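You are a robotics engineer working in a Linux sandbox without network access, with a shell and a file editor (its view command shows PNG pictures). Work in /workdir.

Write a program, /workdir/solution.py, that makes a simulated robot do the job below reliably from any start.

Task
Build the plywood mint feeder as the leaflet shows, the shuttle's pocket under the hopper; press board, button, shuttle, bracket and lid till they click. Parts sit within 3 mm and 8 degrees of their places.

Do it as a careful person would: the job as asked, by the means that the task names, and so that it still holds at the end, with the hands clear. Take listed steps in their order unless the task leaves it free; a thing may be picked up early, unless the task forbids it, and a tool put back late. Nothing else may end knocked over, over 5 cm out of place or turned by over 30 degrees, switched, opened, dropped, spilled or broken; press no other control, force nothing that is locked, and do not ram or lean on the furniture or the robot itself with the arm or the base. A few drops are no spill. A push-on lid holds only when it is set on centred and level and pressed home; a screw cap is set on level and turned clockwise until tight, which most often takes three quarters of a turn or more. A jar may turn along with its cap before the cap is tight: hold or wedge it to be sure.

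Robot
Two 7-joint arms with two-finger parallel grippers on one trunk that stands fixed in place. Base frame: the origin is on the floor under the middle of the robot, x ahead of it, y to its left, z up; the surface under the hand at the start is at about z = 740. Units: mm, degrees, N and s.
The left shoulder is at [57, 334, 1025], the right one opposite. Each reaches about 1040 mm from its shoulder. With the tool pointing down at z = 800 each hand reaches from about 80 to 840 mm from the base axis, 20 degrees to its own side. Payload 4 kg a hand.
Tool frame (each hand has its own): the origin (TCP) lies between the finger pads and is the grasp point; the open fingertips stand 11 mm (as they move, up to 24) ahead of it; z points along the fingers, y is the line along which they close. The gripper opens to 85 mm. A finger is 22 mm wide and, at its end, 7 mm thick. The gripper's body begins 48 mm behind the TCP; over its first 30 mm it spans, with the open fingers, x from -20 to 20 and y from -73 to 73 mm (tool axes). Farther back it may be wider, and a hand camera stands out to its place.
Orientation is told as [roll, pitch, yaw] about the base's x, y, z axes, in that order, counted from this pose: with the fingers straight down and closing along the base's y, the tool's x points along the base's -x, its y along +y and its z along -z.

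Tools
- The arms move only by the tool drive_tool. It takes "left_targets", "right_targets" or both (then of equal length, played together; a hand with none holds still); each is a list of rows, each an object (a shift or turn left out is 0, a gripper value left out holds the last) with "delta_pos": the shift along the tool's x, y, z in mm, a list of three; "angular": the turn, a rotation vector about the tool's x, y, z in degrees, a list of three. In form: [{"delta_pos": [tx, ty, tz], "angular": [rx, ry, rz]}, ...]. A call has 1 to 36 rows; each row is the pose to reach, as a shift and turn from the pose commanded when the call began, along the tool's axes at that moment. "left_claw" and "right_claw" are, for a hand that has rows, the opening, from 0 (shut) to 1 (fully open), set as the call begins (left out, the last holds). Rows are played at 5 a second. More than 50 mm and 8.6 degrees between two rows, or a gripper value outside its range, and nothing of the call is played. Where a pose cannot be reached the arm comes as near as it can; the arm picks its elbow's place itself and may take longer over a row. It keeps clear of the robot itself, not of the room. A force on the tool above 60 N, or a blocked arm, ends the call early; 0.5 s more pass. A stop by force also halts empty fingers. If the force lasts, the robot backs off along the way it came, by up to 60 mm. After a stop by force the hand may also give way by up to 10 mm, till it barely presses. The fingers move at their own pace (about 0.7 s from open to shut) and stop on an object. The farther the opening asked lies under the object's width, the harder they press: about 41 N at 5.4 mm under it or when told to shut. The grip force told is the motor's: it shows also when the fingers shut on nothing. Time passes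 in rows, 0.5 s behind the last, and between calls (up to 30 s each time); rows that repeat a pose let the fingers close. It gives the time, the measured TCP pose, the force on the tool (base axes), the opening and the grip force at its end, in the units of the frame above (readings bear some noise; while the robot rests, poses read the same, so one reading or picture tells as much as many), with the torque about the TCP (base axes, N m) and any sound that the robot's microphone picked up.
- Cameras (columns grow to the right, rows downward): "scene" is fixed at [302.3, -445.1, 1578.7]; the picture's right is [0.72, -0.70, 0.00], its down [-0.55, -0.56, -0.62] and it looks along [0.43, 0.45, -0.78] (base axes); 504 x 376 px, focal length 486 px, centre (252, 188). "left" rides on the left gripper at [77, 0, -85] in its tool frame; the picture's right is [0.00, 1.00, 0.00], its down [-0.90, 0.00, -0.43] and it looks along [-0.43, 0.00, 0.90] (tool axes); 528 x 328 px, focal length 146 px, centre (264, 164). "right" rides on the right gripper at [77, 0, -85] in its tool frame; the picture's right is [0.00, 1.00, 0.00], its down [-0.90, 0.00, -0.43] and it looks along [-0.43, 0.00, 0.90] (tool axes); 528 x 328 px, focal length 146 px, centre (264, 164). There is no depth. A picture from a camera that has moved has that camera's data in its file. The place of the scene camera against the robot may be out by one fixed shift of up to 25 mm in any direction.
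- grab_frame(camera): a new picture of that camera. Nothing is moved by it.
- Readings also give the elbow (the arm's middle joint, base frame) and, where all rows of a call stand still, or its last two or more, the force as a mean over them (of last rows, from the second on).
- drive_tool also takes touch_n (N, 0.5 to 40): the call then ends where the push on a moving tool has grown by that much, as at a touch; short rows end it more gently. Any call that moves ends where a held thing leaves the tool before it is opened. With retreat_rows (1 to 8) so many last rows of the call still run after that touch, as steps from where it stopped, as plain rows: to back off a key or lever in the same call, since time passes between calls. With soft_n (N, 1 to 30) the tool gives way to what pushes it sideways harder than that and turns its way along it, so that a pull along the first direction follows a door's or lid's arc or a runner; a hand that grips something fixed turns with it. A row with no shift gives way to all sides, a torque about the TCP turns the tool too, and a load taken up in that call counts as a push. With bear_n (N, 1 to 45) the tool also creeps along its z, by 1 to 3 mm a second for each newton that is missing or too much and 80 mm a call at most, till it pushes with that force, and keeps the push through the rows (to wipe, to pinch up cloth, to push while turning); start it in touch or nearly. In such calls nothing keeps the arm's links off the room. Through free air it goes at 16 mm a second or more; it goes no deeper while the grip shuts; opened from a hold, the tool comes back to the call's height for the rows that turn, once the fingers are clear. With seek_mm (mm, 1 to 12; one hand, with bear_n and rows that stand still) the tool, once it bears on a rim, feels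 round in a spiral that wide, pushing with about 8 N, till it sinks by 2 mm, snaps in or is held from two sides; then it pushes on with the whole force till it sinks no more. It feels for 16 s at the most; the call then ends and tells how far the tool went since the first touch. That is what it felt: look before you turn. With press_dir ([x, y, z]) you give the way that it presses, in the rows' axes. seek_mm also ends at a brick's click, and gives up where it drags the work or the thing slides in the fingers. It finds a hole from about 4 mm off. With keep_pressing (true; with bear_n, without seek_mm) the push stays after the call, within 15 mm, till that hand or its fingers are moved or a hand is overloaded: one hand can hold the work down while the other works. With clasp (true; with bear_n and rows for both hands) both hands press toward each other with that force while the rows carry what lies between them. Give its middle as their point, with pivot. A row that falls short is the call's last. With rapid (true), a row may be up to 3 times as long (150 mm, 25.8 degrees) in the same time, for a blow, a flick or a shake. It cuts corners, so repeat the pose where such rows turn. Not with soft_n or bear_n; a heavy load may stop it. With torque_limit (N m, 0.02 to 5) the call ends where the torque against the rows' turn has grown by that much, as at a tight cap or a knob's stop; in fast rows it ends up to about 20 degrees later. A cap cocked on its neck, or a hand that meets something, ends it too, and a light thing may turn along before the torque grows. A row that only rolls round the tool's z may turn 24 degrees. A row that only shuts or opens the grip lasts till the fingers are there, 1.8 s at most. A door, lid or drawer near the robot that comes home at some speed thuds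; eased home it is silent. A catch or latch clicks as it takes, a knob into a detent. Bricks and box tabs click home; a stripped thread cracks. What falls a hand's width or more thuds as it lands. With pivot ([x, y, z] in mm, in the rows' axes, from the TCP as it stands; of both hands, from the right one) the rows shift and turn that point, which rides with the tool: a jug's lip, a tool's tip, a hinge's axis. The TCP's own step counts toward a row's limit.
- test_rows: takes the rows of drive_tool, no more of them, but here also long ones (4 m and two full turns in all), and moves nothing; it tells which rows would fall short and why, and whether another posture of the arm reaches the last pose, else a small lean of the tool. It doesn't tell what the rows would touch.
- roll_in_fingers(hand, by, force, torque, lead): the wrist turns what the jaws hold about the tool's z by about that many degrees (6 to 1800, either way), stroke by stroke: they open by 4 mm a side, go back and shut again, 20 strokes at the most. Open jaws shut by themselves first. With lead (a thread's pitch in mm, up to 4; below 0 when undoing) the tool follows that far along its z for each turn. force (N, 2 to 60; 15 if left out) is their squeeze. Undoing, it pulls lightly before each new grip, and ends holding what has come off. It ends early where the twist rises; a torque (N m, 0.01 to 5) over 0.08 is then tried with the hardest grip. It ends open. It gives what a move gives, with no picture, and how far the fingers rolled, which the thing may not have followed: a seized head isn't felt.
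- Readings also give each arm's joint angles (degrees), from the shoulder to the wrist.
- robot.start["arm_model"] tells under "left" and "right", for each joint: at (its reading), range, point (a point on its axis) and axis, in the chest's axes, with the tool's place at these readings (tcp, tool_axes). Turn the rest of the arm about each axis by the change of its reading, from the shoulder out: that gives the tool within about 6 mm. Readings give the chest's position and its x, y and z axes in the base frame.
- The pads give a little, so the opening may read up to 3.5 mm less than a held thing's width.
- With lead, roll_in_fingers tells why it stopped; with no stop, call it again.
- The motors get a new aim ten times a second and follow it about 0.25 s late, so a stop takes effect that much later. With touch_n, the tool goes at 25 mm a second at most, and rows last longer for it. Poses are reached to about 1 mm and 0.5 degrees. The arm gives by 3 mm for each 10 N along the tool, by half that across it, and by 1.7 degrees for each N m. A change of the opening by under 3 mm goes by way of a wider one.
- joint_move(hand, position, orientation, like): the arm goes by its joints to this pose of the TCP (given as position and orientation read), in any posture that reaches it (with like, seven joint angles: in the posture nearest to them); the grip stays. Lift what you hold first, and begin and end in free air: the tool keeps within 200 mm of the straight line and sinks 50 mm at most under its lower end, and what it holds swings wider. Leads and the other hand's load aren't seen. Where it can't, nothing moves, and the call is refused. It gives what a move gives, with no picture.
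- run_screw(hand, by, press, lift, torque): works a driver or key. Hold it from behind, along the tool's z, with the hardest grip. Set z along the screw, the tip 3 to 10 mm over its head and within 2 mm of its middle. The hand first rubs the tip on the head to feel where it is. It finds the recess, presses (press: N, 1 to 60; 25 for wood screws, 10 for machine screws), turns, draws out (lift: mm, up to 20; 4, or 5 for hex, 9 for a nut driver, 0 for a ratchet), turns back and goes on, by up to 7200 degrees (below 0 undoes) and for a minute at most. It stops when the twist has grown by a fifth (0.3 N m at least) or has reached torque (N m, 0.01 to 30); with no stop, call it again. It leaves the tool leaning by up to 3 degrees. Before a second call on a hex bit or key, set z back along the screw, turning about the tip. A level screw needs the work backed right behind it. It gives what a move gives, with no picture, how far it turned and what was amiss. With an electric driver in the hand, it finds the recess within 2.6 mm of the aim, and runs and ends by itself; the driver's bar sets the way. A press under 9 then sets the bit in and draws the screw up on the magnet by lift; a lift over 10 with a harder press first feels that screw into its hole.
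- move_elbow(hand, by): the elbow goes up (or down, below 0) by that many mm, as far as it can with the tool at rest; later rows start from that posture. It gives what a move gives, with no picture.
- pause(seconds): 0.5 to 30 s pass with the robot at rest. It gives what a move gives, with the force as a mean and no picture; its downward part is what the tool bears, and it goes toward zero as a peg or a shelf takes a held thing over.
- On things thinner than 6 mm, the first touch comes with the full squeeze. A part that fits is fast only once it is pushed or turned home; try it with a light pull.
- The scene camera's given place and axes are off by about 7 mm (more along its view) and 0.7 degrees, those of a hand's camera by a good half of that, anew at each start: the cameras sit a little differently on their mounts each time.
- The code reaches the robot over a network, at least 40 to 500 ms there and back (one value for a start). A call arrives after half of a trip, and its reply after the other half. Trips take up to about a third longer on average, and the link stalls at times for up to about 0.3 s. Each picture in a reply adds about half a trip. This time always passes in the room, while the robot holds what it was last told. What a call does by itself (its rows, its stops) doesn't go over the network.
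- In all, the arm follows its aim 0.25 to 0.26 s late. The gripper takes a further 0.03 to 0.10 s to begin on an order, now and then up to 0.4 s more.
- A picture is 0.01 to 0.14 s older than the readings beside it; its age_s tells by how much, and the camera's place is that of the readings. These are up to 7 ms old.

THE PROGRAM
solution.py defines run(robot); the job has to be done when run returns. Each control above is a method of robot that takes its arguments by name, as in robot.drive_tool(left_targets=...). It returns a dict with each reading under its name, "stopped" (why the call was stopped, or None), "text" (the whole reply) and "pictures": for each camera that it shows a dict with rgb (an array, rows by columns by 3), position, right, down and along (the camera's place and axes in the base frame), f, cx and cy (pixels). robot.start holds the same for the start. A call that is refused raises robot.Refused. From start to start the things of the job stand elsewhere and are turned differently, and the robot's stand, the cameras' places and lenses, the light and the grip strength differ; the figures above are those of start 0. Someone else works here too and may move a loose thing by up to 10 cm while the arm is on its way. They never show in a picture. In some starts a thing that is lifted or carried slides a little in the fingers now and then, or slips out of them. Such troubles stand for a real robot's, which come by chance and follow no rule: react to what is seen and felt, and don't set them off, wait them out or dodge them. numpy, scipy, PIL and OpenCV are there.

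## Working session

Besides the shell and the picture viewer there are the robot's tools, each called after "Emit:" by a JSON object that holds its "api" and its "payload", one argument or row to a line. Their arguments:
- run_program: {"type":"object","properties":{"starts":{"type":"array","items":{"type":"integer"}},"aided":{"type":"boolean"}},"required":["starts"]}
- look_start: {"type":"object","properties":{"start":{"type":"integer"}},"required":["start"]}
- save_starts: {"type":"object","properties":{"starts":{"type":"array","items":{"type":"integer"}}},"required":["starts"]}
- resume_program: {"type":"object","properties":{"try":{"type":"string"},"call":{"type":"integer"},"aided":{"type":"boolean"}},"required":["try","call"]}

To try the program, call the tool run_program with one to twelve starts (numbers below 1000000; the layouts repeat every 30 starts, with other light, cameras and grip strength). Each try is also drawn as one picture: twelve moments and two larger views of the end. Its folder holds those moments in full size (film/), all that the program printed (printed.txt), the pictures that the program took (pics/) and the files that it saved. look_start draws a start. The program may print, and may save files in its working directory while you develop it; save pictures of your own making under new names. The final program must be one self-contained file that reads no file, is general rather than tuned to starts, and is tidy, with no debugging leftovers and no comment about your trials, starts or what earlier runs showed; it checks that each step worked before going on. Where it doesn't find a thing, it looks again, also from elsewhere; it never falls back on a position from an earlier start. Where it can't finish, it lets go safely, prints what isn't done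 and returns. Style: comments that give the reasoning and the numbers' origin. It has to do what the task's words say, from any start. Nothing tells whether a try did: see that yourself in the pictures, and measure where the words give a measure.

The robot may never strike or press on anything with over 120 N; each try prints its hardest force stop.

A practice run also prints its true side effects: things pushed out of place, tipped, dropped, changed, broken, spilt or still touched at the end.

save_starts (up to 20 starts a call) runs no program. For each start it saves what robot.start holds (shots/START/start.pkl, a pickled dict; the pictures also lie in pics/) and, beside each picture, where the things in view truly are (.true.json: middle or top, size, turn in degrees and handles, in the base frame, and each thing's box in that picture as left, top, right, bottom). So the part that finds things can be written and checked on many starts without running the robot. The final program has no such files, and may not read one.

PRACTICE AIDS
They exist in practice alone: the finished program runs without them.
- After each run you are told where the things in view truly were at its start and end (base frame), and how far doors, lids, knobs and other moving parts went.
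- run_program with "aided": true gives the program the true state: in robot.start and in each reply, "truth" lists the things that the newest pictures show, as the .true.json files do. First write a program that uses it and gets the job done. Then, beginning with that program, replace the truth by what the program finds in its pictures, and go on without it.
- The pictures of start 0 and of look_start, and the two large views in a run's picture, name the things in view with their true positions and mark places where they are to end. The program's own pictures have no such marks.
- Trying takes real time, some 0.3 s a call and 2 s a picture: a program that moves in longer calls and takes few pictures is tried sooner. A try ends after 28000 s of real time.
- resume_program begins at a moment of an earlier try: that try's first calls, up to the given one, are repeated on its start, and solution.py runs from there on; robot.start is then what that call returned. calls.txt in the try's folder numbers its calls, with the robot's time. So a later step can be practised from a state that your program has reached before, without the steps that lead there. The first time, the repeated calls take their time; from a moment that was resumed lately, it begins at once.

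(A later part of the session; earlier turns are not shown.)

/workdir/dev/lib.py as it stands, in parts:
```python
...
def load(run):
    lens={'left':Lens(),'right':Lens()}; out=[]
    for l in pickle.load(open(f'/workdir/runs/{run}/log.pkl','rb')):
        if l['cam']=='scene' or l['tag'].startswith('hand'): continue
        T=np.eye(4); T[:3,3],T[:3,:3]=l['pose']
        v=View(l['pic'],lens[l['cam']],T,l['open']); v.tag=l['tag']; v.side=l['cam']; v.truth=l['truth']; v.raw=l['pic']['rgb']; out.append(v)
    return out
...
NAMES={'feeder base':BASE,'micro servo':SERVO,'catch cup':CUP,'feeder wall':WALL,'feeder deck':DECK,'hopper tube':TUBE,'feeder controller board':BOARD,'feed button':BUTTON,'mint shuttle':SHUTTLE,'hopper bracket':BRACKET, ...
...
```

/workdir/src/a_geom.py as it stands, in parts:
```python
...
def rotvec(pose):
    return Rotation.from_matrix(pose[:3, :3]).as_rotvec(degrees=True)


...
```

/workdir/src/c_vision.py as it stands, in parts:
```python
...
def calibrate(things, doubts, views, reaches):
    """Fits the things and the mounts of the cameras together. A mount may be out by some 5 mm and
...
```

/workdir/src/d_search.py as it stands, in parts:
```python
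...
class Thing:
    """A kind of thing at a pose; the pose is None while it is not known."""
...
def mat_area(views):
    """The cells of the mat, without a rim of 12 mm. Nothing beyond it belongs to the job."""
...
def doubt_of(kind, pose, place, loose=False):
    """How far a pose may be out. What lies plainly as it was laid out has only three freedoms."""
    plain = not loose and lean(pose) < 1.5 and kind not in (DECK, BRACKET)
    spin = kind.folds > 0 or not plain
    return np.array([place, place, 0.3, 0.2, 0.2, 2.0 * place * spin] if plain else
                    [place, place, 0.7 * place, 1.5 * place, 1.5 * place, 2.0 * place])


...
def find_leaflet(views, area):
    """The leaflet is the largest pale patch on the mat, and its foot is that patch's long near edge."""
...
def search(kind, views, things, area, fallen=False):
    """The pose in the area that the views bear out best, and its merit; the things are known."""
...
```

```bash
cd /workdir && cat src/c_vision.py
```

```text
# ---------------------------------------------------------------------------
# Pictures
# ---------------------------------------------------------------------------

# The colours below are measured in pictures that were scaled to give the mat the first of them.
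TYPICAL = np.array([(105, 125, 90), (180, 148, 89), (65, 50, 32), (165, 82, 26), (180, 52, 39),
                    (205, 202, 172), (42, 56, 110), (34, 84, 36), (45, 43, 33), (160, 155, 128),
                    (62, 61, 52), (140, 158, 123), (25, 25, 22)], float)  # of a face that looks up

# For each material, in light and in shade: the mean, spread and correlations of colour_features.
COLOUR_CLOUDS = (
    (MAT, (-0.15, -0.29, 4.78), (0.02, 0.03, 0.14), (0.22, 0.09, 0.19)),
    (WOOD, (0.18, -0.46, 4.98), (0.03, 0.04, 0.15), (-0.49, -0.25, 0.31)),
    (WOOD, (0.20, -0.47, 4.44), (0.04, 0.05, 0.19), (-0.44, -0.02, 0.07)),
    (BURNT, (0.21, -0.31, 4.18), (0.04, 0.06, 0.19), (-0.30, -0.09, 0.15)),
    (BURNT, (0.15, -0.41, 3.72), (0.14, 0.19, 0.33), (-0.61, -0.49, 0.27)),
    (ORANGE, (0.63, -0.90, 4.28), (0.10, 0.21, 0.33), (-0.75, -0.69, 0.56)),
    (RED, (1.03, -0.23, 4.46), (0.19, 0.06, 0.24), (-0.63, -0.62, 0.67)),
    (WHITE, (0.01, -0.16, 5.29), (0.03, 0.03, 0.16), (-0.22, -0.02, 0.20)),
    (BLUE, (-0.20, 0.46, 4.23), (0.12, 0.28, 0.33), (-0.84, 0.60, -0.47)),
    (GREEN, (-0.69, -0.64, 3.79), (0.25, 0.16, 0.42), (0.91, 0.70, 0.75)),
    (BLACK, (0.04, -0.19, 3.97), (0.06, 0.07, 0.50), (-0.08, -0.05, 0.30)),
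    (STEEL, (0.03, -0.17, 4.95), (0.05, 0.06, 0.43), (-0.48, -0.15, 0.51)),
    (GREY, (0.02, -0.12, 4.21), (0.03, 0.03, 0.18), (0.06, 0.01, 0.22)),
    (GLASS, (-0.11, -0.22, 4.63), (0.03, 0.04, 0.16), (0.40, 0.12, 0.20)),
)

# Gloss and shade make one material look like another; that counts for so much.
ALIKE = np.eye(HAND + 1, dtype=np.float32)
ALIKE[WOOD, BURNT] = ALIKE[BLACK, BURNT] = ALIKE[BURNT, GREY] = ALIKE[STEEL, GREY] = 0.5
ALIKE[BURNT, WOOD] = ALIKE[BLACK, STEEL] = ALIKE[WHITE, STEEL] = ALIKE[GREY, BLACK] = 0.7
ALIKE[BURNT, BLACK] = ALIKE[BLACK, GREY] = ALIKE[STEEL, WHITE] = 1.0
ALIKE[MAT, GLASS] = ALIKE[GLASS, MAT] = ALIKE[STEEL, BLACK] = 0.3


def colour_features(rgb):
    """Redness, blueness and brightness, as logarithms; the 12 tames the grain of dark pixels."""
    red, green, blue = np.moveaxis(np.log(rgb + 12.0), -1, 0)
    return np.stack([red - green, blue - green, (red + green + blue) / 3], -1)


def material_shares(rgb):
    """For each colour, how likely each material is."""
    features = colour_features(rgb).reshape(-1, 3).astype(np.float32)
    odds = np.zeros((HAND + 1, len(features)), np.float32)
    for material, mean, spread, (a, b, c) in COLOUR_CLOUDS:
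        cloud = np.outer(spread, spread) * [[1, a, b], [a, 1, c], [b, c, 1]]
        root = np.linalg.cholesky(np.linalg.inv(cloud)).astype(np.float32)
        far = (((features - np.float32(mean)) @ root) ** 2).sum(1)
        odds[material] += np.prod(np.diag(root)) * (1 + far / 8) ** -5.5  # Student's t, 8 degrees
    odds /= odds.sum(0) + 0.1  # the rest is for colours that nothing of the kit has
    return (ALIKE @ odds).reshape(len(ALIKE), *rgb.shape[:-1])


class Lens:
    """What is learnt about one hand's camera: the error of its mount and its colour of the mat."""

    def __init__(self):
        self.error = np.eye(4)
        self.mat = None


def picture_pose(picture):
    pose = shift(*picture["position"])
    u, _, v = np.linalg.svd(np.c_[picture["right"], picture["down"], picture["along"]])
    pose[:3, :3] = u @ v
    return pose


class View:
    """One picture of a hand's camera, in colours that are evened out by those of the mat."""

    def __init__(self, picture, lens, tool, opening):
        self.lens, self.tool, self.stated = lens, tool, picture_pose(picture)
        self.hand = (hand_shape(round(np.clip(opening, 0, 85))), tool)
        self.focal, self.middle = picture["f"], np.array([picture["cx"], picture["cy"]]) - 0.5
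        rgb = np.asarray(picture["rgb"], np.float32)
        self.size = np.array(rgb.shape[1::-1])
        self.rgb = rgb * np.float32(TYPICAL[MAT] / self.mat_colour(rgb))
        self.claims = {}

    def mat_colour(self, rgb):
        """The first picture is taken from high up, where the mat fills the middle of the view."""
        rows, columns = rgb.shape[:2]
        if self.lens.mat is None:
            middle = rgb[rows // 5:rows // 2, columns // 4:-columns // 4]
            self.lens.mat = np.median(middle.reshape(-1, 3), 0)
        sample = rgb[::4, ::4].reshape(-1, 3)
        off = np.abs(colour_features(sample) - colour_features(self.lens.mat))
        mat = sample[(off < (0.07, 0.1, 0.5)).all(1)]
        return np.median(mat, 0) if len(mat) > len(sample) // 20 else self.lens.mat

    @property
    def pose(self):
        return self.stated @ self.lens.error

    def project(self, points):
        """Pixels; what lies behind the camera comes out far outside the picture."""
        local = apply(inv(self.pose), points)
        pixels = local[..., :2] / np.maximum(local[..., 2:], 1) * self.focal + self.middle
        return np.where(local[..., 2:] > 1, pixels, -1e4)

    def rays(self, pixels):
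        local = np.c_[(pixels - self.middle) / self.focal, np.ones(len(pixels))]
        return unit(local) @ self.pose[:3, :3].T

    def cast(self, scene, pixels):
        return cast(scene, self.pose[:3, 3], self.rays(pixels))

    def scale(self, point):
        """Pixels for each mm at that point."""
        return self.focal / max(apply(inv(self.pose), point)[2], 20)

    def sample(self, image, pixels):
        pixels = np.float32(pixels)
        return cv2.remap(image, pixels[..., 0], pixels[..., 1], cv2.INTER_LINEAR)

    def render(self, scene):
        """Material and list index of what each pixel should show, in blocks of 2 x 2 pixels."""
        grid = np.stack(np.meshgrid(*[np.arange(0.5, n, 2) for n in self.size]), -1)
        _, _, material, owner = self.cast(scene, grid.reshape(-1, 2))
        return [cv2.resize(np.int16(image).reshape(grid.shape[:2]), tuple(self.size),
                           interpolation=cv2.INTER_NEAREST) for image in (material, owner)]

    def clear(self):
        """1 where the camera's own hand is not in the way. The links are only roughly known."""
        local = apply(inv(self.pose) @ self.tool, self.hand[0].corners)
        mask, first = np.ones(self.size[::-1], np.uint8), 0
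        for index, solid in enumerate(self.hand[0].solids):
            corners, first = local[first:first + len(solid.corners)], first + len(solid.corners)
            if corners[:, 2].min() > 1:
                outline = cv2.convexHull(np.int32(np.round(self.project(apply(self.tool, solid.corners)))))
                cv2.fillConvexPoly(mask, outline, 0)
                cv2.polylines(mask, [outline], True, 0, 3 if index < 4 else 9)
        mask[:4] = mask[-4:] = mask[:, :4] = mask[:, -4:] = 0
        return mask

    def shows(self, points):
        pixels = np.clip(np.round(self.project(points)), 0, self.size - 1).astype(int)
        return self.clear[pixels[..., 1], pixels[..., 0]] > 0

    def shares(self):
        return material_shares(self.rgb)

    def unclaimed(self, things):
        """1 where the picture shows something else than the hand and these things."""
        mask = self.clear.copy()
        for thing in things:
            key = (thing.kind.name, thing.pose.tobytes())
            if key not in self.claims:
                material, owner = self.render([thing.body])
                agrees = np.take_along_axis(self.shares, material[None], 0)[0] > 0.4
                claim = (owner == 0) & (agrees | (thing.kind is LEAFLET))  # it pictures every part
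                self.claims[key] = cv2.dilate(np.uint8(claim), np.ones((3, 3), np.uint8)) > 0
            mask[self.claims[key]] = 0
        return np.float32(mask)

    def expected_edges(self, shape, pose, others, spacing):
        """Points along the shape's edges that should show, each with the direction across the edge
        in the picture and the step in colour that is expected there."""
        edges, eye = shape.edges, apply(inv(pose), self.pose[:3, 3])
        facing = np.einsum("ij,ikj->ki", eye - edges[:, :2].mean(1), edges[:, 2:]) > 0
        sharp = (edges[:, 2] * edges[:, 3]).sum(1) < SMOOTH
        ends = apply(pose, edges[(facing[0] != facing[1]) | (sharp & facing[0]), :2])
        ends = ends[apply(inv(self.pose), ends)[..., 2].min(1) > 5]
        along = np.diff(self.project(ends), axis=1)[:, 0]
        lengths = np.minimum(np.linalg.norm(along, axis=1), 600) + 1e-6
        marks = np.arange(spacing / 2, lengths.sum(), spacing)
        which = np.searchsorted(np.cumsum(lengths), marks)
        back = (np.cumsum(lengths)[which] - marks) / lengths[which]
        points = ends[which, 1] + back[:, None] * (ends[which, 0] - ends[which, 1])
        keep = self.shows(points)
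        points, across = points[keep], unit(along[which][keep])[:, ::-1] * (-1, 1)
        # An edge counts if it is in front, and has the same two faces beside it for 1.5 pixels.
        beside = self.project(points) + np.array([-1.5, -0.2, 0.2, 1.5])[:, None, None] * across
        far, normal, material, owner = self.cast([(shape, pose), *others], beside.reshape(-1, 2))
        far, material, owner = far.reshape(4, -1), material.reshape(4, -1), owner.reshape(4, -1)
        normal = normal.reshape(4, -1, 3)
        same = (material[1:] == material[:-1]) & ((normal[1:] * normal[:-1]).sum(2) > SMOOTH)
        distance = np.linalg.norm(points - self.pose[:3, 3], axis=1)
        own = np.where(owner[1:3] == 0, far[1:3], np.inf).min(0)
        colours = TYPICAL[material[1:3]] * (0.65 + 0.35 * np.clip(normal[1:3, :, 2:], 0, 1))
        step = colours[1] - colours[0]
        keep = (np.abs(own - distance) < 2.5 + distance / self.focal) & same[0] & same[2] & ~same[1] \
            & (far[1:3].min(0) > own - 2) & (np.linalg.norm(step, axis=1) > 14)
        return points[keep], across[keep], step[keep]

    def edges(self, shape, pose, others, reach):
        """The expected edge points with how far off, in pixels, and how clear each is in the picture."""
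        spacing = np.clip(self.scale(apply(pose, shape.centre)) * shape.radius / 25, 1, 4)
        points, across, step = self.expected_edges(shape, pose, others, spacing)
        if not len(points):
            return points, across, np.zeros(0), np.zeros(0)
        places = np.arange(-reach - 1.5, reach + 1.51, 0.5)
        lines = self.project(points)[:, None] + places[:, None] * across[:, None]
        along = across[:, None, ::-1] * (1, -1)
        profile = sum(self.sample(self.rgb, lines + side * along) for side in (-0.7, 0, 0.7)) / 3
        rise, places = profile[:, 4:] - profile[:, :-4], places[2:-2]
        size = np.linalg.norm(rise, axis=2)
        peak = (size[:, 1:-1] >= size[:, :-2]) & (size[:, 1:-1] > size[:, 2:])
        fitting = (rise * unit(step)[:, None]).sum(2)[:, 1:-1] > 0.3 * size[:, 1:-1]
        # A step much stronger than the expected one is no better a match for that.
        strength = np.minimum(size[:, 1:-1] / np.clip(0.4 * np.linalg.norm(step, axis=1), 16, 45)[:, None], 1.5)
        merit = peak * fitting * strength * np.exp(-0.8 * (places[1:-1] / reach) ** 2)
        rows, best = np.arange(len(points)), merit.argmax(1)
        before, at, after = (size[rows, best + k] for k in range(3))
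        off = places[best + 1] + 0.25 * np.clip((before - after) / np.minimum(before - 2 * at + after, -1e-6), -1, 1)
        clarity = np.clip(1.5 * (peak * fitting * strength)[rows, best] - 0.3, 0, 1)
        return points, across, off, clarity


SMOOTH = 0.68  # faces that differ by under 47 degrees show no edge between them


def edge_equations(view, shape, pose, others, reach, axes):
    """Least squares for one view. The unknowns are the shift and turn of the shape about its centre,
    along `axes`, and those of the camera on its mount."""
    points, across, off, clarity = view.edges(shape, pose, others, reach)
    local = apply(inv(view.pose), points)
    # How a pixel moves across its edge as the point moves in the camera's frame.
    rate = np.c_[across, -(across * local[:, :2]).sum(1) / local[:, 2]] * view.focal / local[:, 2:]
    moved, lever = rate @ view.pose[:3, :3].T @ axes, (points - apply(pose, shape.centre)) @ axes
    slope = np.c_[moved, np.radians(np.cross(lever, moved)), -rate, -np.radians(np.cross(local, rate))]
    # Neighbouring points share their errors: a view is worth 60 points of 0.3 pixels at most.
    weight = clarity / (1 + (off / max(0.4, reach / 3)) ** 2) / 0.3 ** 2 * 60 / (60 + len(off))
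    return slope.T @ (slope * weight[:, None]), slope.T @ (weight * off)


def nudged(shape, pose, change, axes):
    frame = shift(*apply(pose, shape.centre))
    frame[:3, :3] = axes
    return frame @ twist(change) @ inv(frame) @ pose


def fit(shape, pose, views, doubt, others=(), reaches=(6, 4, 3, 2, 2), axes=np.eye(3)):
    """Moves the pose till the shape's edges lie on those in the views.

    `doubt` is how far the given pose may be out, in shifts along and turns about `axes`. Each
    round looks for the edges within its reach, in pixels.
    """
    trust, change = np.maximum(doubt, 1e-3) ** -2.0, np.zeros(6)
    for reach in reaches:
        system, pull, now = np.diag(trust), -trust * change, nudged(shape, pose, change, axes)
        for view in views:
            matrix, vector = edge_equations(view, shape, now, others, reach, axes)
            system, pull = system + matrix[:6, :6], pull + vector[:6]
        change += np.linalg.solve(system, pull)
    return nudged(shape, pose, change, axes)


def calibrate(things, doubts, views, reaches):
    """Fits the things and the mounts of the cameras together. A mount may be out by some 5 mm and
    0.4 degrees; that shows because the views look at the same things from many sides."""
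    lenses = list(dict.fromkeys(view.lens for view in views))
    trust = np.maximum(np.concatenate([*doubts, *[(5, 5, 5, 0.4, 0.4, 0.4)] * len(lenses)]), 1e-3) ** -2.0
    firsts, count = [thing.pose for thing in things], len(things)
    change = np.array([np.zeros(6)] * count + [np.r_[each.error[:3, 3], rotvec(each.error)] for each in lenses])
    for reach in reaches:
        system, pull = np.diag(trust), -trust * change.ravel()
        for (k, thing), view in itertools.product(enumerate(things), views):
            others = [other.body for other in things if other is not thing]
            matrix, vector = edge_equations(view, *thing.body, others, reach, np.eye(3))
            rows = np.r_[6 * k + np.arange(6), 6 * (count + lenses.index(view.lens)) + np.arange(6)]
            system[np.ix_(rows, rows)] += matrix
            pull[rows] += vector
        change += np.linalg.solve(system, pull).reshape(-1, 6)
        for thing, first, six in zip(things, firsts, change):
            thing.pose = nudged(thing.kind.shape, first, six, np.eye(3))
        for lens, six in zip(lenses, change[count:]):
            lens.error = twist(six)


def match(shape, pose, views, others=()):
    """How well the views bear the pose out, from 0 to 1: by the edges found in their places and by
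    the colours between them."""
    found = count = alike = area = 0.0
    for view in views:
        _, _, off, clarity = view.edges(shape, pose, others, 2)
        found, count = found + (clarity * np.exp(-off ** 2)).sum(), count + len(off)
        corners = np.clip(view.project(apply(pose, shape.corners)), 0, view.size - 1)
        low, high = np.int32(corners.min(0)), np.int32(corners.max(0)) + 1
        step = max(1, int((high - low).max()) // 50)
        pixels = np.mgrid[low[0]:high[0]:step, low[1]:high[1]:step].reshape(2, -1).T
        pixels = pixels[view.clear[pixels[:, 1], pixels[:, 0]] > 0]
        _, _, material, owner = view.cast([(shape, pose), *others], pixels)
        own = owner == 0
        shares = material_shares(view.rgb[pixels[own, 1], pixels[own, 0]])
        alike += shares[material[own], np.arange(own.sum())].sum() * step ** 2
        area += own.sum() * step ** 2
    return found / (count + 5), alike / (area + 5)
```

```bash
cd /workdir && cat src/d_search.py; cat lib.py; cat s1.py
```

```text
# ---------------------------------------------------------------------------
# Finding things
# ---------------------------------------------------------------------------

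TABLE = 740.0  # the height of the mat, from the robot's data sheet
CELL = 4.0  # of the maps of the table, which cover all that the arms reach
MAP_X, MAP_Y = np.meshgrid(np.arange(120, 1160, CELL), np.arange(-760, 760, CELL), indexing="ij")


def cell_of(points):
    rows = np.clip(np.round((points[..., 0] - MAP_X[0, 0]) / CELL), 0, MAP_X.shape[0] - 1)
    columns = np.clip(np.round((points[..., 1] - MAP_Y[0, 0]) / CELL), 0, MAP_X.shape[1] - 1)
    return rows.astype(int), columns.astype(int)


class Thing:
    """A kind of thing at a pose; the pose is None while it is not known."""

    def __init__(self, kind):
        self.kind, self.pose = kind, None

    @property
    def body(self):
        return self.kind.shape, self.pose

    @property
    def middle(self):
        return apply(self.pose, self.kind.shape.centre)


def bodies(things):
    return [thing.body for thing in things]


@functools.lru_cache(64)
def height_of(shape, pose_bytes):
    eye = np.array([600.0, 0.0, 1e6])  # so far up that its rays are as good as plumb
    rays = unit(np.stack([MAP_X, MAP_Y, np.full(MAP_X.shape, TABLE)], -1).reshape(-1, 3) - eye)
    far = cast([(shape, np.frombuffer(pose_bytes).reshape(4, 4))], eye, rays)[0]
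    return np.float32(np.maximum(eye[2] + rays[:, 2] * far, TABLE)).reshape(MAP_X.shape)


def height_map(things):
    heights = np.full(MAP_X.shape, TABLE, np.float32)
    for thing in things:
        heights = np.maximum(heights, height_of(thing.kind.shape, thing.pose.tobytes()))
    return heights


def colour_map(material, views, masks, heights):
    """How much the views agree that this material is at that height over each cell."""
    points = np.stack([MAP_X, MAP_Y, heights + 0 * MAP_X], -1)
    total, weights = 0.0, 0.03  # a tenth of what a view from 270 mm weighs
    for view, mask in zip(views, masks):
        pixels = view.project(points)
        weight = view.sample(mask, pixels) * (view.focal / np.linalg.norm(points - view.pose[:3, 3], axis=2)) ** 2
        total, weights = total + weight * view.sample(view.shares[material], pixels), weights + weight
    return total / weights


def mat_area(views):
    """The cells of the mat, without a rim of 12 mm. Nothing beyond it belongs to the job."""
    green = colour_map(MAT, views, [view.unclaimed([]) for view in views], TABLE) > 0.4
    labels, count = ndimage.label(ndimage.binary_opening(green, iterations=3))
    area = np.zeros(MAP_X.shape, np.uint8)
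    if count:
        largest = labels == 1 + np.argmax(np.bincount(labels.ravel())[1:])
        cv2.fillConvexPoly(area, cv2.convexHull(np.int32(np.argwhere(largest)[:, ::-1])), 1)
    return ndimage.binary_erosion(area, iterations=3)


def best_views(views, masks, point, radius, count):
    """The views that show the most of a ball there, and in the most detail."""
    ball = point + 0.6 * radius * np.r_[np.eye(3)[:2], -np.eye(3)[:2], np.zeros((1, 3))]
    worth = [view.sample(mask, view.project(ball)[None]).mean() / np.linalg.norm(point - view.pose[:3, 3])
             for view, mask in zip(views, masks)]
    return [k for k in np.argsort(worth)[::-1][:count] if worth[k] > 0]


class Patch:
    """A small, coarse cut-out of a view, in which a drawn shape is slid over its colours."""

    def __init__(self, view, mask, point, kind, slides):
        self.view, self.kind = view, kind
        centre = view.project(point)
        ball = point + kind.shape.radius * unit(np.array(list(itertools.product((-1, 0, 1), repeat=3))))
        half = np.clip(np.abs(view.project(ball) - centre).max(), 4, 400)
        step = max(1.0, half / 18)
        moves = np.clip((view.project(point + slides) - centre) / step, -30, 30)
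        inner = int(half / step) + 3
        spare = int(np.abs(moves).max()) + 2
        self.moves = moves + spare
        grid = centre + step * np.mgrid[-inner - spare:inner + spare + 1, -inner - spare:inner + spare + 1].T
        self.rays = view.rays(grid[spare:-spare, spare:-spare].reshape(-1, 2))
        self.side = 2 * inner + 1

        def cut(image):
            return view.sample(cv2.blur(image, (round(step), round(step))), grid)

        self.mask = cut(mask)
        self.colours = {material: cut(view.shares[material] * mask)
                        for solid in kind.shape.solids for material in set(solid.materials)}

    def score(self, pose):
        """For each slide: the area whose colour fits, less that which doesn't and less the thing's
        own colour in a band around it. Also the whole area."""
        _, _, material, owner = cast([(self.kind.shape, pose)], self.view.pose[:3, 3], self.rays)
        material, inside = material.reshape(self.side, -1), np.uint8(owner == 0).reshape(self.side, -1)
        band = cv2.dilate(inside, np.ones((7, 7), np.uint8)) - cv2.dilate(inside, np.ones((3, 3), np.uint8))
        total = -0.5 * cv2.matchTemplate(self.mask, np.float32(inside), cv2.TM_CCORR)
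        for each, colour in self.colours.items():
            stencil = 1.5 * inside * (material == each) - 0.7 * band * (each == self.kind.colour)
            total += cv2.matchTemplate(colour, np.float32(stencil), cv2.TM_CCORR)
        return self.view.sample(total, self.moves[None])[0], inside.sum()


def doubt_of(kind, pose, place, loose=False):
    """How far a pose may be out. What lies plainly as it was laid out has only three freedoms."""
    plain = not loose and lean(pose) < 1.5 and kind not in (DECK, BRACKET)
    spin = kind.folds > 0 or not plain
    return np.array([place, place, 0.3, 0.2, 0.2, 2.0 * place * spin] if plain else
                    [place, place, 0.7 * place, 1.5 * place, 1.5 * place, 2.0 * place])


def merit(scores):
    """One figure for what `match` gives. Right poses get over 0.4 in a close view."""
    edges, colours = scores
    return edges * (0.4 + 0.6 * colours)


def find_leaflet(views, area):
    """The leaflet is the largest pale patch on the mat, and its foot is that patch's long near edge."""
    pale = (colour_map(WHITE, views, [view.unclaimed([]) for view in views], TABLE) > 0.3) & area
    labels, count = ndimage.label(ndimage.binary_opening(ndimage.binary_closing(pale, iterations=2)))
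    sizes = np.bincount(labels.ravel())[1:]
    if not count or sizes.max() * CELL ** 2 < 100 ** 2:
        return None
    cells = np.c_[MAP_X.ravel(), MAP_Y.ravel(), np.zeros(MAP_X.size)][labels.ravel() == 1 + sizes.argmax()]
    options = []
    for yaw in range(-150, -29, 2):
        across, back, _ = apply(turn(z=-yaw), cells).T
        front = np.percentile(back, 0.5)
        foot = across[back < front + 20]
        middle = np.percentile(foot, [2, 98]).mean()
        options.append((len(foot), turn(z=yaw) @ shift(middle, front - LEAFLET.shape.low[1], TABLE)))
    pose = max(options, key=lambda option: option[0])[1]
    return fit(LEAFLET.shape, pose, views, (10, 10, 0, 0, 0, 3), reaches=(8, 5, 3))


def search(kind, views, things, area, fallen=False):
    """The pose in the area that the views bear out best, and its merit; the things are known."""
    shape, others = kind.shape, bodies(things)
    masks = [view.unclaimed(things) for view in views]
    ground = ndimage.grey_opening(height_map(things), size=5) if fallen else np.full(MAP_X.shape, TABLE)
    marked = [solid.centre for solid in shape.solids if kind.colour in solid.materials]
    levels = [marked[0][2]] + [6.0] * fallen
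    signs = np.max([ndimage.gaussian_filter(colour_map(kind.colour, views, masks, ground + level) * area,
                                            min(0.35 * shape.radius, 50) / CELL) for level in levels], axis=0)
    peaks = np.argwhere((signs == ndimage.maximum_filter(signs, size=5)) & (signs > 0.25 * signs.max()) & (signs > 0.01))
    peaks = sorted(map(tuple, peaks), key=lambda cell: -signs[cell])[:4]
    span = np.linspace(-1, 1, 21) * max(14, 0.5 * shape.radius)
    slides = np.stack(np.meshgrid(span, span, [0.0]), -1).reshape(-1, 3)
    guesses = []
    for cell in peaks:
        seed = np.array([MAP_X[cell], MAP_Y[cell], ground[cell] + shape.centre[2]])
        chosen = best_views(views, masks, seed, shape.radius, 4)
        patches = [Patch(views[k], masks[k], seed, kind, slides) for k in chosen]
        for rest in (kind.rests + kind.falls if fallen else kind.rests) if patches else ():
            level = lean(rest) < 1 or lean(rest) > 179
            for yaw in range(0, 1 if level and not kind.folds else 360 // kind.folds if level else 360, 12):
                pose = shift(z=ground[cell]) @ turn(z=yaw) @ rest
                pose[:2, 3] += seed[:2] - apply(pose, shape.centre)[:2]
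                scores, areas = zip(*[patch.score(pose) for patch in patches])
                scores = np.sum(scores, axis=0) / (sum(areas) + 10)
                guesses.append((scores.max(), shift(*slides[scores.argmax()]) @ pose))
    tried, best = [], (None, 0.0)
    for score, pose in sorted(guesses, key=lambda guess: -guess[0]):
        if len(tried) == (8 if fallen else 5) or score < 0.02:
            break
        if any(gap(pose, other)[0] < 0.4 * shape.radius and gap(pose, other)[1] < 18 for other in tried):
            continue
        tried.append(pose)
        near = [views[k] for k in best_views(views, masks, apply(pose, shape.centre), shape.radius, 6)]
        if near:
            wide = max(3.0, min(9.0, 0.12 * shape.radius * near[0].scale(apply(pose, shape.centre))))
            pose = fit(shape, pose, near, doubt_of(kind, pose, 6, fallen), others,
                       (wide, wide, 0.7 * wide, 3, 2, 2))
            worth = merit(match(shape, pose, near, others))
            best = max(best, (pose, worth), key=lambda pair: pair[1])
    return bestcat: lib.py: No such file or directory
cat: s1.py: No such file or directory
```

```bash
cd /workdir/dev && ls && cat lib.py && cat s1.py && cat xlib.py
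```

```text
c1.py
c2.pkl
c2.py
c3.py
c4.py
cad.py
e1.py
e2.py
e3.py
e4.py
e5.py
e6.py
fit0.py
lib.py
m1.pkl
m1.py
m2.pkl
m2.py
s1.py
view.py
xlib.py
import pickle,json,time,os,sys,glob
def _src(parts):
    s=''.join(open(f'/workdir/src/{p}.py').read() for p in parts)
    return s
exec(_src(sorted(os.path.basename(f)[:-3] for f in glob.glob('/workdir/src/?_*.py'))))
np.set_printoptions(precision=2,suppress=True,linewidth=200)
def load(run):
    lens={'left':Lens(),'right':Lens()}; out=[]
    for l in pickle.load(open(f'/workdir/runs/{run}/log.pkl','rb')):
        if l['cam']=='scene' or l['tag'].startswith('hand'): continue
        T=np.eye(4); T[:3,3],T[:3,:3]=l['pose']
        v=View(l['pic'],lens[l['cam']],T,l['open']); v.tag=l['tag']; v.side=l['cam']; v.truth=l['truth']; v.raw=l['pic']['rgb']; out.append(v)
    return out
def draw(v,scene,s=2,centre=None,half=60,tag=''):
    im=cv2.resize(np.clip(v.rgb[:,:,::-1],0,255).astype('u1'),None,fx=s,fy=s,interpolation=cv2.INTER_CUBIC).copy()
    for i,(sh,T) in enumerate(scene):
        P,a,off,cl=v.edges(sh,T,scene[:i]+scene[i+1:],2)
        for p,o,c in zip(v.project(P),off,cl): cv2.circle(im,tuple(((p+.5)*s).astype(int)),0,(255,255,0) if c*np.exp(-o*o)>.4 else (255,0,255),-1)
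    if centre is not None:
        c=(np.clip(v.project(np.array(centre)),0,v.size)*s).astype(int); b=int(half*s); im=cv2.copyMakeBorder(im,b,b,b,b,0)[c[1]:c[1]+2*b,c[0]:c[0]+2*b]
    im=np.ascontiguousarray(im); cv2.putText(im,tag or getattr(v,'tag',''),(3,12),0,0.45,(0,255,255),1)
    return im
def grid(ims,n):
    ims=list(ims)
    while len(ims)%n: ims.append(ims[0]*0)
    return np.vstack([np.hstack(ims[i:i+n]) for i in range(0,len(ims),n)])
NAMES={'feeder base':BASE,'micro servo':SERVO,'catch cup':CUP,'feeder wall':WALL,'feeder deck':DECK,'hopper tube':TUBE,'feeder controller board':BOARD,'feed button':BUTTON,'mint shuttle':SHUTTLE,'hopper bracket':BRACKET,'hopper lid':LID,'feeder leaflet':LEAFLET}
def truth_pose(t,sign=-1):
    k=NAMES[t['name']]
    return shift(*t['centre'])@turn(z=t['yaw'])@turn(y=sign*t['tilt'])@shift(*-k.shape.centre)
exec(open('/workdir/dev/lib.py').read())
D=pickle.load(open('/workdir/dev/c2.pkl','rb'))
ims=[]
for run in sys.argv[1:] or D:
    VS=load(run); t0=time.time()
    area=mat_area(VS); things=[]; s=''
    for k in(LEAFLET,BASE,DECK,WALL,WALL,RACK,BOARD,STAND,CUP,TUBE,SHUTTLE,BRACKET,BUTTON,LID,SERVO,PAD):
        t1=time.time(); T,w=search(k,VS,things,area) if k is not LEAFLET else (find_leaflet(VS,area),0)
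        if T is None: s+=f' {k.name} NONE'; continue
        th=Thing(k); th.pose=T; things.append(th)
        if k is BASE: calibrate([th],[[4,4,0,0,0,2]],VS,(8,6,5,4,3,3,2,2))
        c=[(np.linalg.norm(apply(P,k.shape.centre)-th.middle),abs(wrap((heading(P)-heading(th.pose))*k.folds))/max(k.folds,1)) for n,P in D[run]['things'] if n==k.name]
        e=min(c) if c else (0,0)
        s+=f' {k.name[:7]} {w:.2f}'+(f' **{e[0]:.0f}/{e[1]:.0f}**' if e[0]>3 or e[1]>6 else '')+(f'({time.time()-t1:.0f}s)' if time.time()-t1>3 else '')
    L0=[VS[k].lens.error for k in(0,-1)]; t1=time.time(); use=[t for t in things if t.kind not in(LEAFLET,TUBE,STAND,PAD)]
    calibrate(use,[doubt_of(t.kind,t.pose,2) for t in use],VS,(3,2,2)); s+=f' cal {time.time()-t1:.0f}s'
    for a,k in zip(L0,(0,-1)): s+=f' {(VS[k].lens.error-a)[:3,3]}'
    print(run,f'{time.time()-t0:.0f}s',s,flush=True)
    ims.append(draw([v for v in VS if v.tag=='right1'][0],bodies(things),1.5)[:300])
cv2.imwrite('/tmp/a.png',grid(ims,2))
import numpy as np, pickle, time, os
from scipy.spatial.transform import Rotation as Rot
np.set_printoptions(precision=2,suppress=True,linewidth=200)
R0=np.diag([-1.,1,-1])
def rpy(r,p,y): return Rot.from_euler('xyz',[r,p,y],degrees=True).as_matrix()@R0
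def torpy(R): return Rot.from_matrix(R@R0).as_euler('xyz',degrees=True)
def Rz(a): return Rot.from_euler('z',a,degrees=True).as_matrix()
def Ry(a): return Rot.from_euler('y',a,degrees=True).as_matrix()
def Rx(a): return Rot.from_euler('x',a,degrees=True).as_matrix()
def rv(R): return Rot.from_matrix(R).as_rotvec(degrees=True)
def ex(v): return Rot.from_rotvec(v,degrees=True).as_matrix()
CAM=np.array([77,0,-85.])
class X:
    def __init__(s,robot):
        s.r=robot; s.last=dict(robot.start); s.log=[]
        s.truth=robot.start.get('truth')
    def pose(s,h): return np.array(s.last[h+'_position'],float),rpy(*s.last[h+'_orientation'])
    def q(s,h): return np.array(s.last[h+'_joint angles'])
    def note(s,rep,tag=''):
        s.last={**s.last,**rep}
        return rep
    def drive(s,h,poses,claw=None,**kw):
        p0,Rr=s.pose(h)
        rows=[{'delta_pos':(Rr.T@(p-p0)).tolist(),'angular':rv(Rr.T@R).tolist()} for p,R in poses]
        a={h+'_targets':rows}
        if claw is not None: a[h+'_claw']=claw
        rep=s.note(s.r.drive_tool(**a,**kw))
        if rep['stopped']: print('STOP',rep['stopped'])
        return rep
    def go(s,h,p,R=None,claw=None,step=40,hold=1,**kw):
        p=np.array(p,float)
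        p0,Rr=s.pose(h)
        if R is None: R=Rr
        v=rv(R@Rr.T)
        n=max(1,int(np.ceil(max(np.linalg.norm(p-p0)/step,np.linalg.norm(v)/8))))
        poses=[(p0+(p-p0)*k/n,ex(v*k/n)@Rr) for k in range(1,n+1)]
        while len(poses)>30:
            s.drive(h,poses[:30],claw,**kw); poses=poses[30:]
        return s.drive(h,poses+[poses[-1]]*hold,claw,**kw)
    def jm(s,h,p,R,like=None):
        a=dict(hand=h,position=[float(v) for v in p],orientation=torpy(R).tolist())
        if like is not None: a['like']=[float(v) for v in like]
        return s.note(s.r.joint_move(**a))
    def snap(s,h,tag):
        rep=s.r.grab_frame(camera=h)
        pic=rep['pictures'][h]
        s.log.append(dict(tag=tag,cam=h,pic=pic,pose=s.pose(h) if h!='scene' else None,truth=rep.get('truth'),open=s.last.get(h+'_opening'),q=s.last.get(h+'_joint angles')))
        return rep
    def save(s):
        pickle.dump(s.log,open('log.pkl','wb'))
```

```bash
cd /workdir && ls runs shots pics start0 | head -100; cat solution.py | tail -60
```

```text
pics:
a.png
b.png
c.png
d.png
e.png
m0.png
m12.png
m18.png
m6.png
s0.png
s7.png

runs:
002_start7
003_start2
004_start2
005_start2
006_start2
007_start2
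008_start0
008_start13
008_start16
008_start2
008_start5
008_start9
009_start0
009_start1
009_start10
009_start13
009_start16
009_start19
009_start5
009_start9

shots:
0
1
10
11
12
13
14
15
16
17
18
19
2
3
4
5
6
7
8
9

start0:
pics
    def pose(s,h): return np.array(s.last[h+'_position'],float),rpy(*s.last[h+'_orientation'])
    def q(s,h): return np.array(s.last[h+'_joint angles'])
    def note(s,rep,tag=''):
        s.last={**s.last,**rep}
        return rep
    def drive(s,h,poses,claw=None,**kw):
        p0,Rr=s.pose(h)
        rows=[{'delta_pos':(Rr.T@(p-p0)).tolist(),'angular':rv(Rr.T@R).tolist()} for p,R in poses]
        a={h+'_targets':rows}
        if claw is not None: a[h+'_claw']=claw
        rep=s.note(s.r.drive_tool(**a,**kw))
        if rep['stopped']: print('STOP',rep['stopped'])
        return rep
    def go(s,h,p,R=None,claw=None,step=40,hold=1,**kw):
        p=np.array(p,float)
        p0,Rr=s.pose(h)
        if R is None: R=Rr
        v=rv(R@Rr.T)
        n=max(1,int(np.ceil(max(np.linalg.norm(p-p0)/step,np.linalg.norm(v)/8))))
        poses=[(p0+(p-p0)*k/n,ex(v*k/n)@Rr) for k in range(1,n+1)]
        while len(poses)>30:
            s.drive(h,poses[:30],claw,**kw); poses=poses[30:]
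        return s.drive(h,poses+[poses[-1]]*hold,claw,**kw)
    def jm(s,h,p,R,like=None):
        a=dict(hand=h,position=[float(v) for v in p],orientation=torpy(R).tolist())
        if like is not None: a['like']=[float(v) for v in like]
        return s.note(s.r.joint_move(**a))
    def snap(s,h,tag):
        rep=s.r.grab_frame(camera=h)
        pic=rep['pictures'][h]
        s.log.append(dict(tag=tag,cam=h,pic=pic,pose=s.pose(h) if h!='scene' else None,truth=rep.get('truth'),open=s.last.get(h+'_opening'),q=s.last.get(h+'_joint angles')))
        return rep
    def save(s):
        pickle.dump(s.log,open('log.pkl','wb'))
def run(robot):
    x=X(robot)
    tr={t['name']:t for t in x.truth}
    leaf=[870,0]
    for h,s in(('left',1),('right',-1)):
        P,R=x.pose(h); x.go(h,[P[0]-30,P[1],1100])
    for h,s in(('left',1),('right',-1)):
        q=x.q(h)
        if q[1]<0 or q[6]<0:
            try:
                rep=x.jm(h,[400,s*300,1100],rpy(0,0,s*45),like=[-20,22,-45,90,15,80,110]); print('jm',h,x.q(h))
            except robot.Refused as e: print('refused',e)
        x.go(h,[330,s*450,1050],rpy(0,0,s*60)); print(h,x.q(h),x.pose(h)[0])
    for h,s in(('left',1),('right',-1)):
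        for k,(px,py,pz,yw,tl) in enumerate(((450,120,1080,0,0),(540,150,1060,0,30),(500,380,1080,60,0),(600,330,1060,45,25),
              (600,350,920,90,0),(640,200,920,135,0),(450,330,920,180,0),(450,80,920,90,0))):
            if pz<1000: px=min(px,leaf[0]-260)
            if k==4: x.go(h,[px,s*py,1060],rpy(0,0,s*yw))
            x.go(h,[px,s*py,pz],Rz(s*yw)@Ry(-tl)@R0,step=48,hold=0); x.snap(h,f'{h}{k}'); 
        x.go(h,[330,s*450,1050],rpy(0,0,s*60),step=48)
    if abs(leaf[0]-874)<2 and abs(leaf[1]-87)<2:
        x.go('right',[430,-200,1100],rpy(0,0,-30)); 
        x.jm('right',[430,-60,1100],Rz(90)@Ry(-60)@R0)
        for yw in(0,45,90,180):
            x.go('left',[430,120,1080],rpy(0,0,yw),claw=1 if yw!=180 else .1); x.snap('right',f'hand{yw}'); x.log[-1]['other']=x.pose('left')
    x.save()
```

View /workdir/start0/pics/000_scene.png

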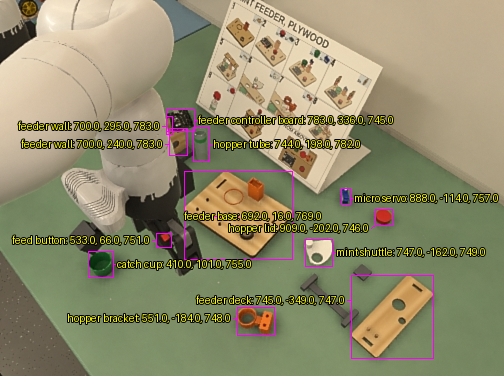

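```bash
cd /workdir && ls runs/009_start0 runs/009_start0/pics | head -50; cat runs/009_start0/calls.txt | head -20; python3 -c "
import json,glob
print(json.dumps(json.load(open(glob.glob('shots/0/pics/*scene.true.json')[0])))[:3000])"
```

```text
runs/009_start0:
calls.txt
film
film.png
log.pkl
pics
printed.txt
solution.py

runs/009_start0/pics:
000_left.json
000_left.png
000_right.json
000_right.png
000_scene.json
000_scene.png
008_left.json
008_left.png
010_left.json
010_left.png
012_left.json
012_left.png
015_left.json
015_left.png
018_left.json
018_left.png
021_left.json
021_left.png
023_left.json
023_left.png
026_left.json
026_left.png
030_right.json
030_right.png
032_right.json
032_right.png
035_right.json
035_right.png
037_right.json
037_right.png
041_right.json
041_right.png
043_right.json
043_right.png
046_right.json
046_right.png
048_right.json
048_right.png
1 1.2 s drive_tool
2 2.6 s drive_tool
3 5.0 s drive_tool
4 7.7 s drive_tool
5 10.3 s drive_tool
6 10.5 s grab_frame
7 12.1 s drive_tool
8 12.3 s grab_frame
9 14.9 s drive_tool
10 15.1 s grab_frame
11 16.7 s drive_tool
12 17.0 s grab_frame
13 19.4 s drive_tool
14 20.7 s drive_tool
15 20.9 s grab_frame
16 23.2 s drive_tool
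17 23.4 s grab_frame
18 25.4 s drive_tool
19 25.6 s grab_frame
20 28.8 s drive_tool
{"time_s": 0.0, "things": [{"name": "feeder base", "centre": [692.0, 16.0, 769.0], "size": [190.0, 140.0, 59.0], "yaw": -82.0, "tilt": 0, "foot_top_z": [740.0, 799.0], "box": [184, 171, 292, 259]}, {"name": "micro servo", "centre": [888.0, -114.0, 757.0], "size": [32.0, 12.0, 34.0], "yaw": -129.0, "tilt": 0, "foot_top_z": [740.0, 774.0], "box": [341, 188, 350, 204]}, {"name": "catch cup", "centre": [410.0, 101.0, 755.0], "size": [45.0, 44.0, 30.0], "yaw": 102.0, "tilt": 0, "foot_top_z": [740.0, 770.0], "box": [88, 251, 113, 277]}, {"name": "feeder wall", "centre": [700.0, 295.0, 783.0], "size": [6.0, 58.0, 78.0], "yaw": -90.0, "tilt": 0, "foot_top_z": [744.0, 822.0], "box": [166, 116, 172, 134]}, {"name": "feeder wall", "centre": [700.0, 240.0, 783.0], "size": [6.0, 58.0, 78.0], "yaw": -90.0, "tilt": 0, "foot_top_z": [744.0, 822.0], "box": [169, 128, 187, 155]}, {"name": "feeder deck", "centre": [745.0, -349.0, 747.0], "size": [176.0, 58.0, 14.0], "yaw": -180.0, "tilt": 0, "foot_top_z": [740.0, 754.0], "box": [351, 275, 433, 358]}, {"name": "hopper tube", "centre": [744.0, 198.0, 782.0], "size": [28.0, 27.0, 85.0], "yaw": 66.0, "tilt": 0, "foot_top_z": [740.0, 825.0], "box": [193, 127, 209, 161]}, {"name": "feeder controller board", "centre": [783.0, 336.0, 745.0], "size": [74.0, 54.0, 10.0], "yaw": -111.0, "tilt": 0, "foot_top_z": [740.0, 750.0], "box": [166, 109, 194, 131]}, {"name": "feed button", "centre": [533.0, 66.0, 751.0], "size": [31.0, 31.0, 23.0], "yaw": -129.0, "tilt": 0, "foot_top_z": [740.0, 763.0], "box": [156, 233, 171, 247]}, {"name": "mint shuttle", "centre": [747.0, -162.0, 749.0], "size": [55.0, 65.0, 18.0], "yaw": -60.0, "tilt": 0, "foot_top_z": [740.0, 758.0], "box":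 [305, 239, 332, 266]}, {"name": "hopper bracket", "centre": [551.0, -184.0, 748.0], "size": [62.0, 34.0, 21.0], "yaw": -60.0, "tilt": 8, "foot_top_z": [733.0, 763.0], "box": [237, 307, 274, 335]}, {"name": "hopper lid", "centre": [909.0, -202.0, 746.0], "size": [34.0, 34.0, 12.0], "yaw": 130.0, "tilt": 0, "foot_top_z": [740.0, 752.0], "box": [375, 209, 392, 225]}]}
```

```bash
cd /workdir/dev && cat > s2.py <<'EOF'
exec(open('/workdir/dev/lib.py').read())
runs=['008_start2']+[f'009_start{k}' for k in(5,13,0,9,16,1,10,19)]
def truth(run): return json.load(open(glob.glob(f'/workdir/shots/{run.split("start")[1]}/pics/*scene.true.json')[0]))['things']
def report(things,tr):
    E=[]
    for th in things:
        c=[np.array(t['centre']) for t in tr if NAMES.get(t['name']) is th.kind and th.kind not in(LEAFLET,BRACKET,BOARD,DECK)]
        if c: E.append(min((th.middle-x for x in c),key=np.linalg.norm))
    E=np.array(E); return f'mean {E.mean(0)} max {np.abs(E).max(0)}'
for run in [runs[int(k)] for k in sys.argv[1:]]:
    VS=load(run); area=mat_area(VS); things=[]; tr=truth(run)
    for k in(LEAFLET,BASE,DECK,WALL,WALL,RACK,BOARD,STAND,CUP,TUBE,SHUTTLE,BRACKET,BUTTON,LID,SERVO,PAD):
        T,w=search(k,VS,things,area) if k is not LEAFLET else (find_leaflet(VS,area),0)
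        if T is None: continue
        th=Thing(k); th.pose=T; things.append(th)
        if k is BASE: calibrate([th],[[4,4,0,0,0,2]],VS,(8,6,5,4,3,3,2,2))
    pickle.dump(([(t.kind.name,t.pose) for t in things],[VS[k].lens.error for k in(0,-1)]),open(f'/workdir/dev/found_{run}.pkl','wb'))
    use=[t for t in things if t.kind not in(LEAFLET,TUBE,STAND,PAD)]
    print(run,report(things,tr),*[np.r_[VS[k].lens.error[:3,3],rotvec(VS[k].lens.error)] for k in(0,-1)])
    for rr in((4,3,3),(2,2,2),(2,2,2)):
        calibrate(use,[doubt_of(t.kind,t.pose,3) for t in use],VS,rr)
        print('    ',report(things,tr),*[np.r_[VS[k].lens.error[:3,3],rotvec(VS[k].lens.error)] for k in(0,-1)],flush=True)
EOF
export OMP_NUM_THREADS=1; (python3 s2.py 0 1 2 3 > /tmp/o1 2>&1 & python3 s2.py 4 5 6 7 8 > /tmp/o2 2>&1; wait); cat /tmp/o1 /tmp/o2
```

```text
008_start2 mean [-0.    0.56  0.49] max [0.52 1.45 1.66] [-0.4   0.03 -1.89  0.09  0.1   0.22] [ 0.3   0.52  5.21  0.17 -0.07  0.15]
     mean [0.24 0.31 0.4 ] max [0.57 0.96 1.39] [-1.2  -0.97 -1.69 -0.03  0.18  0.23] [ 0.63 -0.38  6.16  0.11 -0.09  0.2 ]
     mean [0.23 0.29 0.33] max [0.55 0.84 1.39] [-1.22 -0.97 -1.63 -0.03  0.18  0.24] [ 0.56 -0.41  6.27  0.11 -0.08  0.2 ]
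     mean [0.26 0.27 0.33] max [0.56 0.83 1.39] [-1.23 -1.   -1.62 -0.03  0.18  0.24] [ 0.55 -0.43  6.31  0.11 -0.08  0.2 ]
009_start5 mean [-0.24 -0.14 -2.56] max [0.91 1.63 3.8 ] [ 1.63  1.31  2.69  0.62 -0.   -0.22] [ 0.47  0.22 -9.04  0.16  0.54 -0.13]
     mean [-0.04  0.01 -1.39] max [0.69 1.63 2.44] [ 0.44  2.06  0.79  0.51  0.19 -0.28] [ 3.27  1.16 -9.89  0.19  0.07 -0.14]
     mean [-0.08  0.01 -0.85] max [0.78 1.63 1.71] [ 0.5   2.34  0.19  0.49  0.19 -0.28] [  3.32   1.41 -10.47   0.17   0.06  -0.14]
     mean [-0.11  0.02 -0.54] max [0.76 1.63 1.35] [ 0.55  2.52 -0.07  0.49  0.19 -0.28] [  3.3    1.54 -10.76   0.16   0.06  -0.14]
009_start13 mean [-0.7  -0.09  2.57] max [1.23 0.88 4.11] [ 0.62  1.44  2.55  0.3  -0.4  -0.  ] [ 0.45  1.14 -9.37  0.11  0.21  0.02]
     mean [-0.32 -0.05  2.09] max [1.23 0.88 3.41] [-0.65  0.38  3.8   0.28 -0.25  0.01] [ 0.68  0.16 -7.83  0.14  0.21  0.04]
     mean [-0.28 -0.03  1.89] max [1.23 0.88 3.41] [-0.68  0.28  3.95  0.27 -0.26  0.01] [ 0.63  0.   -7.65  0.13  0.22  0.04]
     mean [-0.25 -0.03  1.77] max [1.23 0.88 3.41] [-0.69  0.22  4.05  0.27 -0.26  0.01] [ 0.63 -0.05 -7.56  0.13  0.23  0.04]
009_start0 mean [-0.22  0.52  1.38] max [0.6  1.33 2.21] [-1.52  0.21  3.67  0.09  0.25  0.15] [-4.9  -0.06 -6.24 -0.21  0.03  0.02]
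     mean [-0.17  0.53  1.09] max [0.73 1.28 1.86] [-1.36  0.06  4.46  0.12  0.21  0.11] [-4.22 -0.15 -5.6  -0.13 -0.02  0.03]
     mean [-0.17  0.53  0.94] max [0.7  1.39 1.86] [-1.34 -0.    4.59  0.13  0.21  0.11] [-4.13 -0.23 -5.53 -0.14 -0.03  0.03]
     mean [-0.15  0.52  0.85] max [0.71 1.42 1.86] [-1.34 -0.05  4.65  0.13  0.21  0.11] [-4.03 -0.26 -5.46 -0.14 -0.04  0.02]
009_start9 mean [-0.29 -0.84  2.57] max [1.36 3.97 4.11] [ 3.77  2.25 -1.1  -0.23  0.01  0.05] [-1.01  0.64 -0.19  0.28  0.2  -0.04]
     mean [-0.14 -0.53  1.61] max [0.8  2.38 3.48] [ 3.26  1.02  1.08 -0.24  0.03  0.02] [-0.95 -0.7   1.36  0.24  0.22  0.02]
     mean [-0.11 -0.44  1.22] max [0.83 1.58 3.48] [ 3.16  0.83  1.47 -0.24  0.04  0.02] [-0.89 -0.92  1.76  0.24  0.23  0.02]
     mean [-0.08 -0.43  1.03] max [0.86 1.42 3.48] [ 3.15  0.74  1.64 -0.23  0.04  0.02] [-0.85 -1.02  1.93  0.25  0.22  0.02]
009_start16 mean [-0.01 -0.5  -0.15] max [0.76 0.95 1.33] [-2.79 -0.79 -3.43 -0.06  0.1  -0.14] [ 4.1  -1.46 -2.   -0.03 -0.28 -0.22]
     mean [ 0.1  -0.43  0.05] max [0.71 0.79 0.79] [-2.91 -1.33 -3.56 -0.16  0.14 -0.19] [ 3.86 -1.43 -2.13 -0.02 -0.26 -0.19]
     mean [ 0.07 -0.45  0.13] max [0.76 0.81 0.89] [-2.83 -1.31 -3.64 -0.17  0.13 -0.19] [ 3.81 -1.36 -2.23 -0.02 -0.26 -0.19]
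     mean [ 0.07 -0.45  0.17] max [0.78 0.8  0.94] [-2.81 -1.29 -3.68 -0.17  0.13 -0.19] [ 3.81 -1.33 -2.29 -0.02 -0.26 -0.19]
009_start1 mean [0.05 0.56 3.48] max [2.56 1.15 5.15] [-0.32 -1.   -9.43 -0.12  0.27  0.15] [ 6.54  2.55 -4.63  0.1   0.59  0.12]
     mean [0.11 0.61 2.39] max [1.52 1.15 3.7 ] [-0.39 -1.3  -6.93  0.11  0.25  0.1 ] [ 8.01  1.34 -2.49  0.11  0.41  0.11]
     mean [0.16 0.62 1.84] max [1.52 1.15 3.7 ] [-0.46 -1.49 -6.4   0.13  0.25  0.1 ] [ 8.03  1.08 -1.99  0.13  0.41  0.11]
     mean [0.21 0.63 1.55] max [1.52 1.15 3.7 ] [-0.52 -1.63 -6.14  0.13  0.26  0.1 ] [ 8.1   0.94 -1.75  0.13  0.41  0.11]
009_start10 mean [-0.51 -0.82  1.22] max [1.06 1.66 2.56] [ 0.67 -2.2  -4.4   0.01  0.04 -0.27] [-1.57  1.81 -5.68  0.53 -0.54 -0.54]
     mean [-0.58 -0.47  1.08] max [1.15 0.96 2.09] [ 2.1  -3.   -3.49 -0.07 -0.14 -0.44] [-3.9  -0.55 -5.5   0.32 -0.26 -0.28]
     mean [-0.57 -0.45  0.98] max [1.13 0.96 2.08] [ 2.14 -3.07 -3.34 -0.07 -0.15 -0.45] [-3.89 -0.51 -5.46  0.33 -0.26 -0.28]
     mean [-0.56 -0.45  0.96] max [1.11 0.96 2.08] [ 2.16 -3.13 -3.3  -0.08 -0.15 -0.45] [-3.86 -0.53 -5.4   0.33 -0.26 -0.28]
009_start19 mean [ 0.82  0.46 -3.47] max [1.32 1.03 4.53] [-2.04  0.86  3.27  0.17  0.1  -0.11] [-3.12 -0.23 -4.37 -0.17 -0.04  0.  ]
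     mean [ 0.31  0.35 -1.61] max [1.2  1.03 2.71] [-1.82  2.43  0.93  0.18  0.12 -0.08] [-2.5   1.71 -5.88 -0.03 -0.18 -0.09]
     mean [ 0.21  0.36 -0.84] max [1.2  1.03 1.94] [-1.73  2.94  0.2   0.19  0.12 -0.08] [-2.65  2.14 -6.52 -0.03 -0.17 -0.09]
     mean [ 0.15  0.37 -0.39] max [1.2  1.03 1.89] [-1.62  3.17 -0.19  0.2   0.11 -0.09] [-2.73  2.35 -6.93 -0.03 -0.17 -0.08]
```

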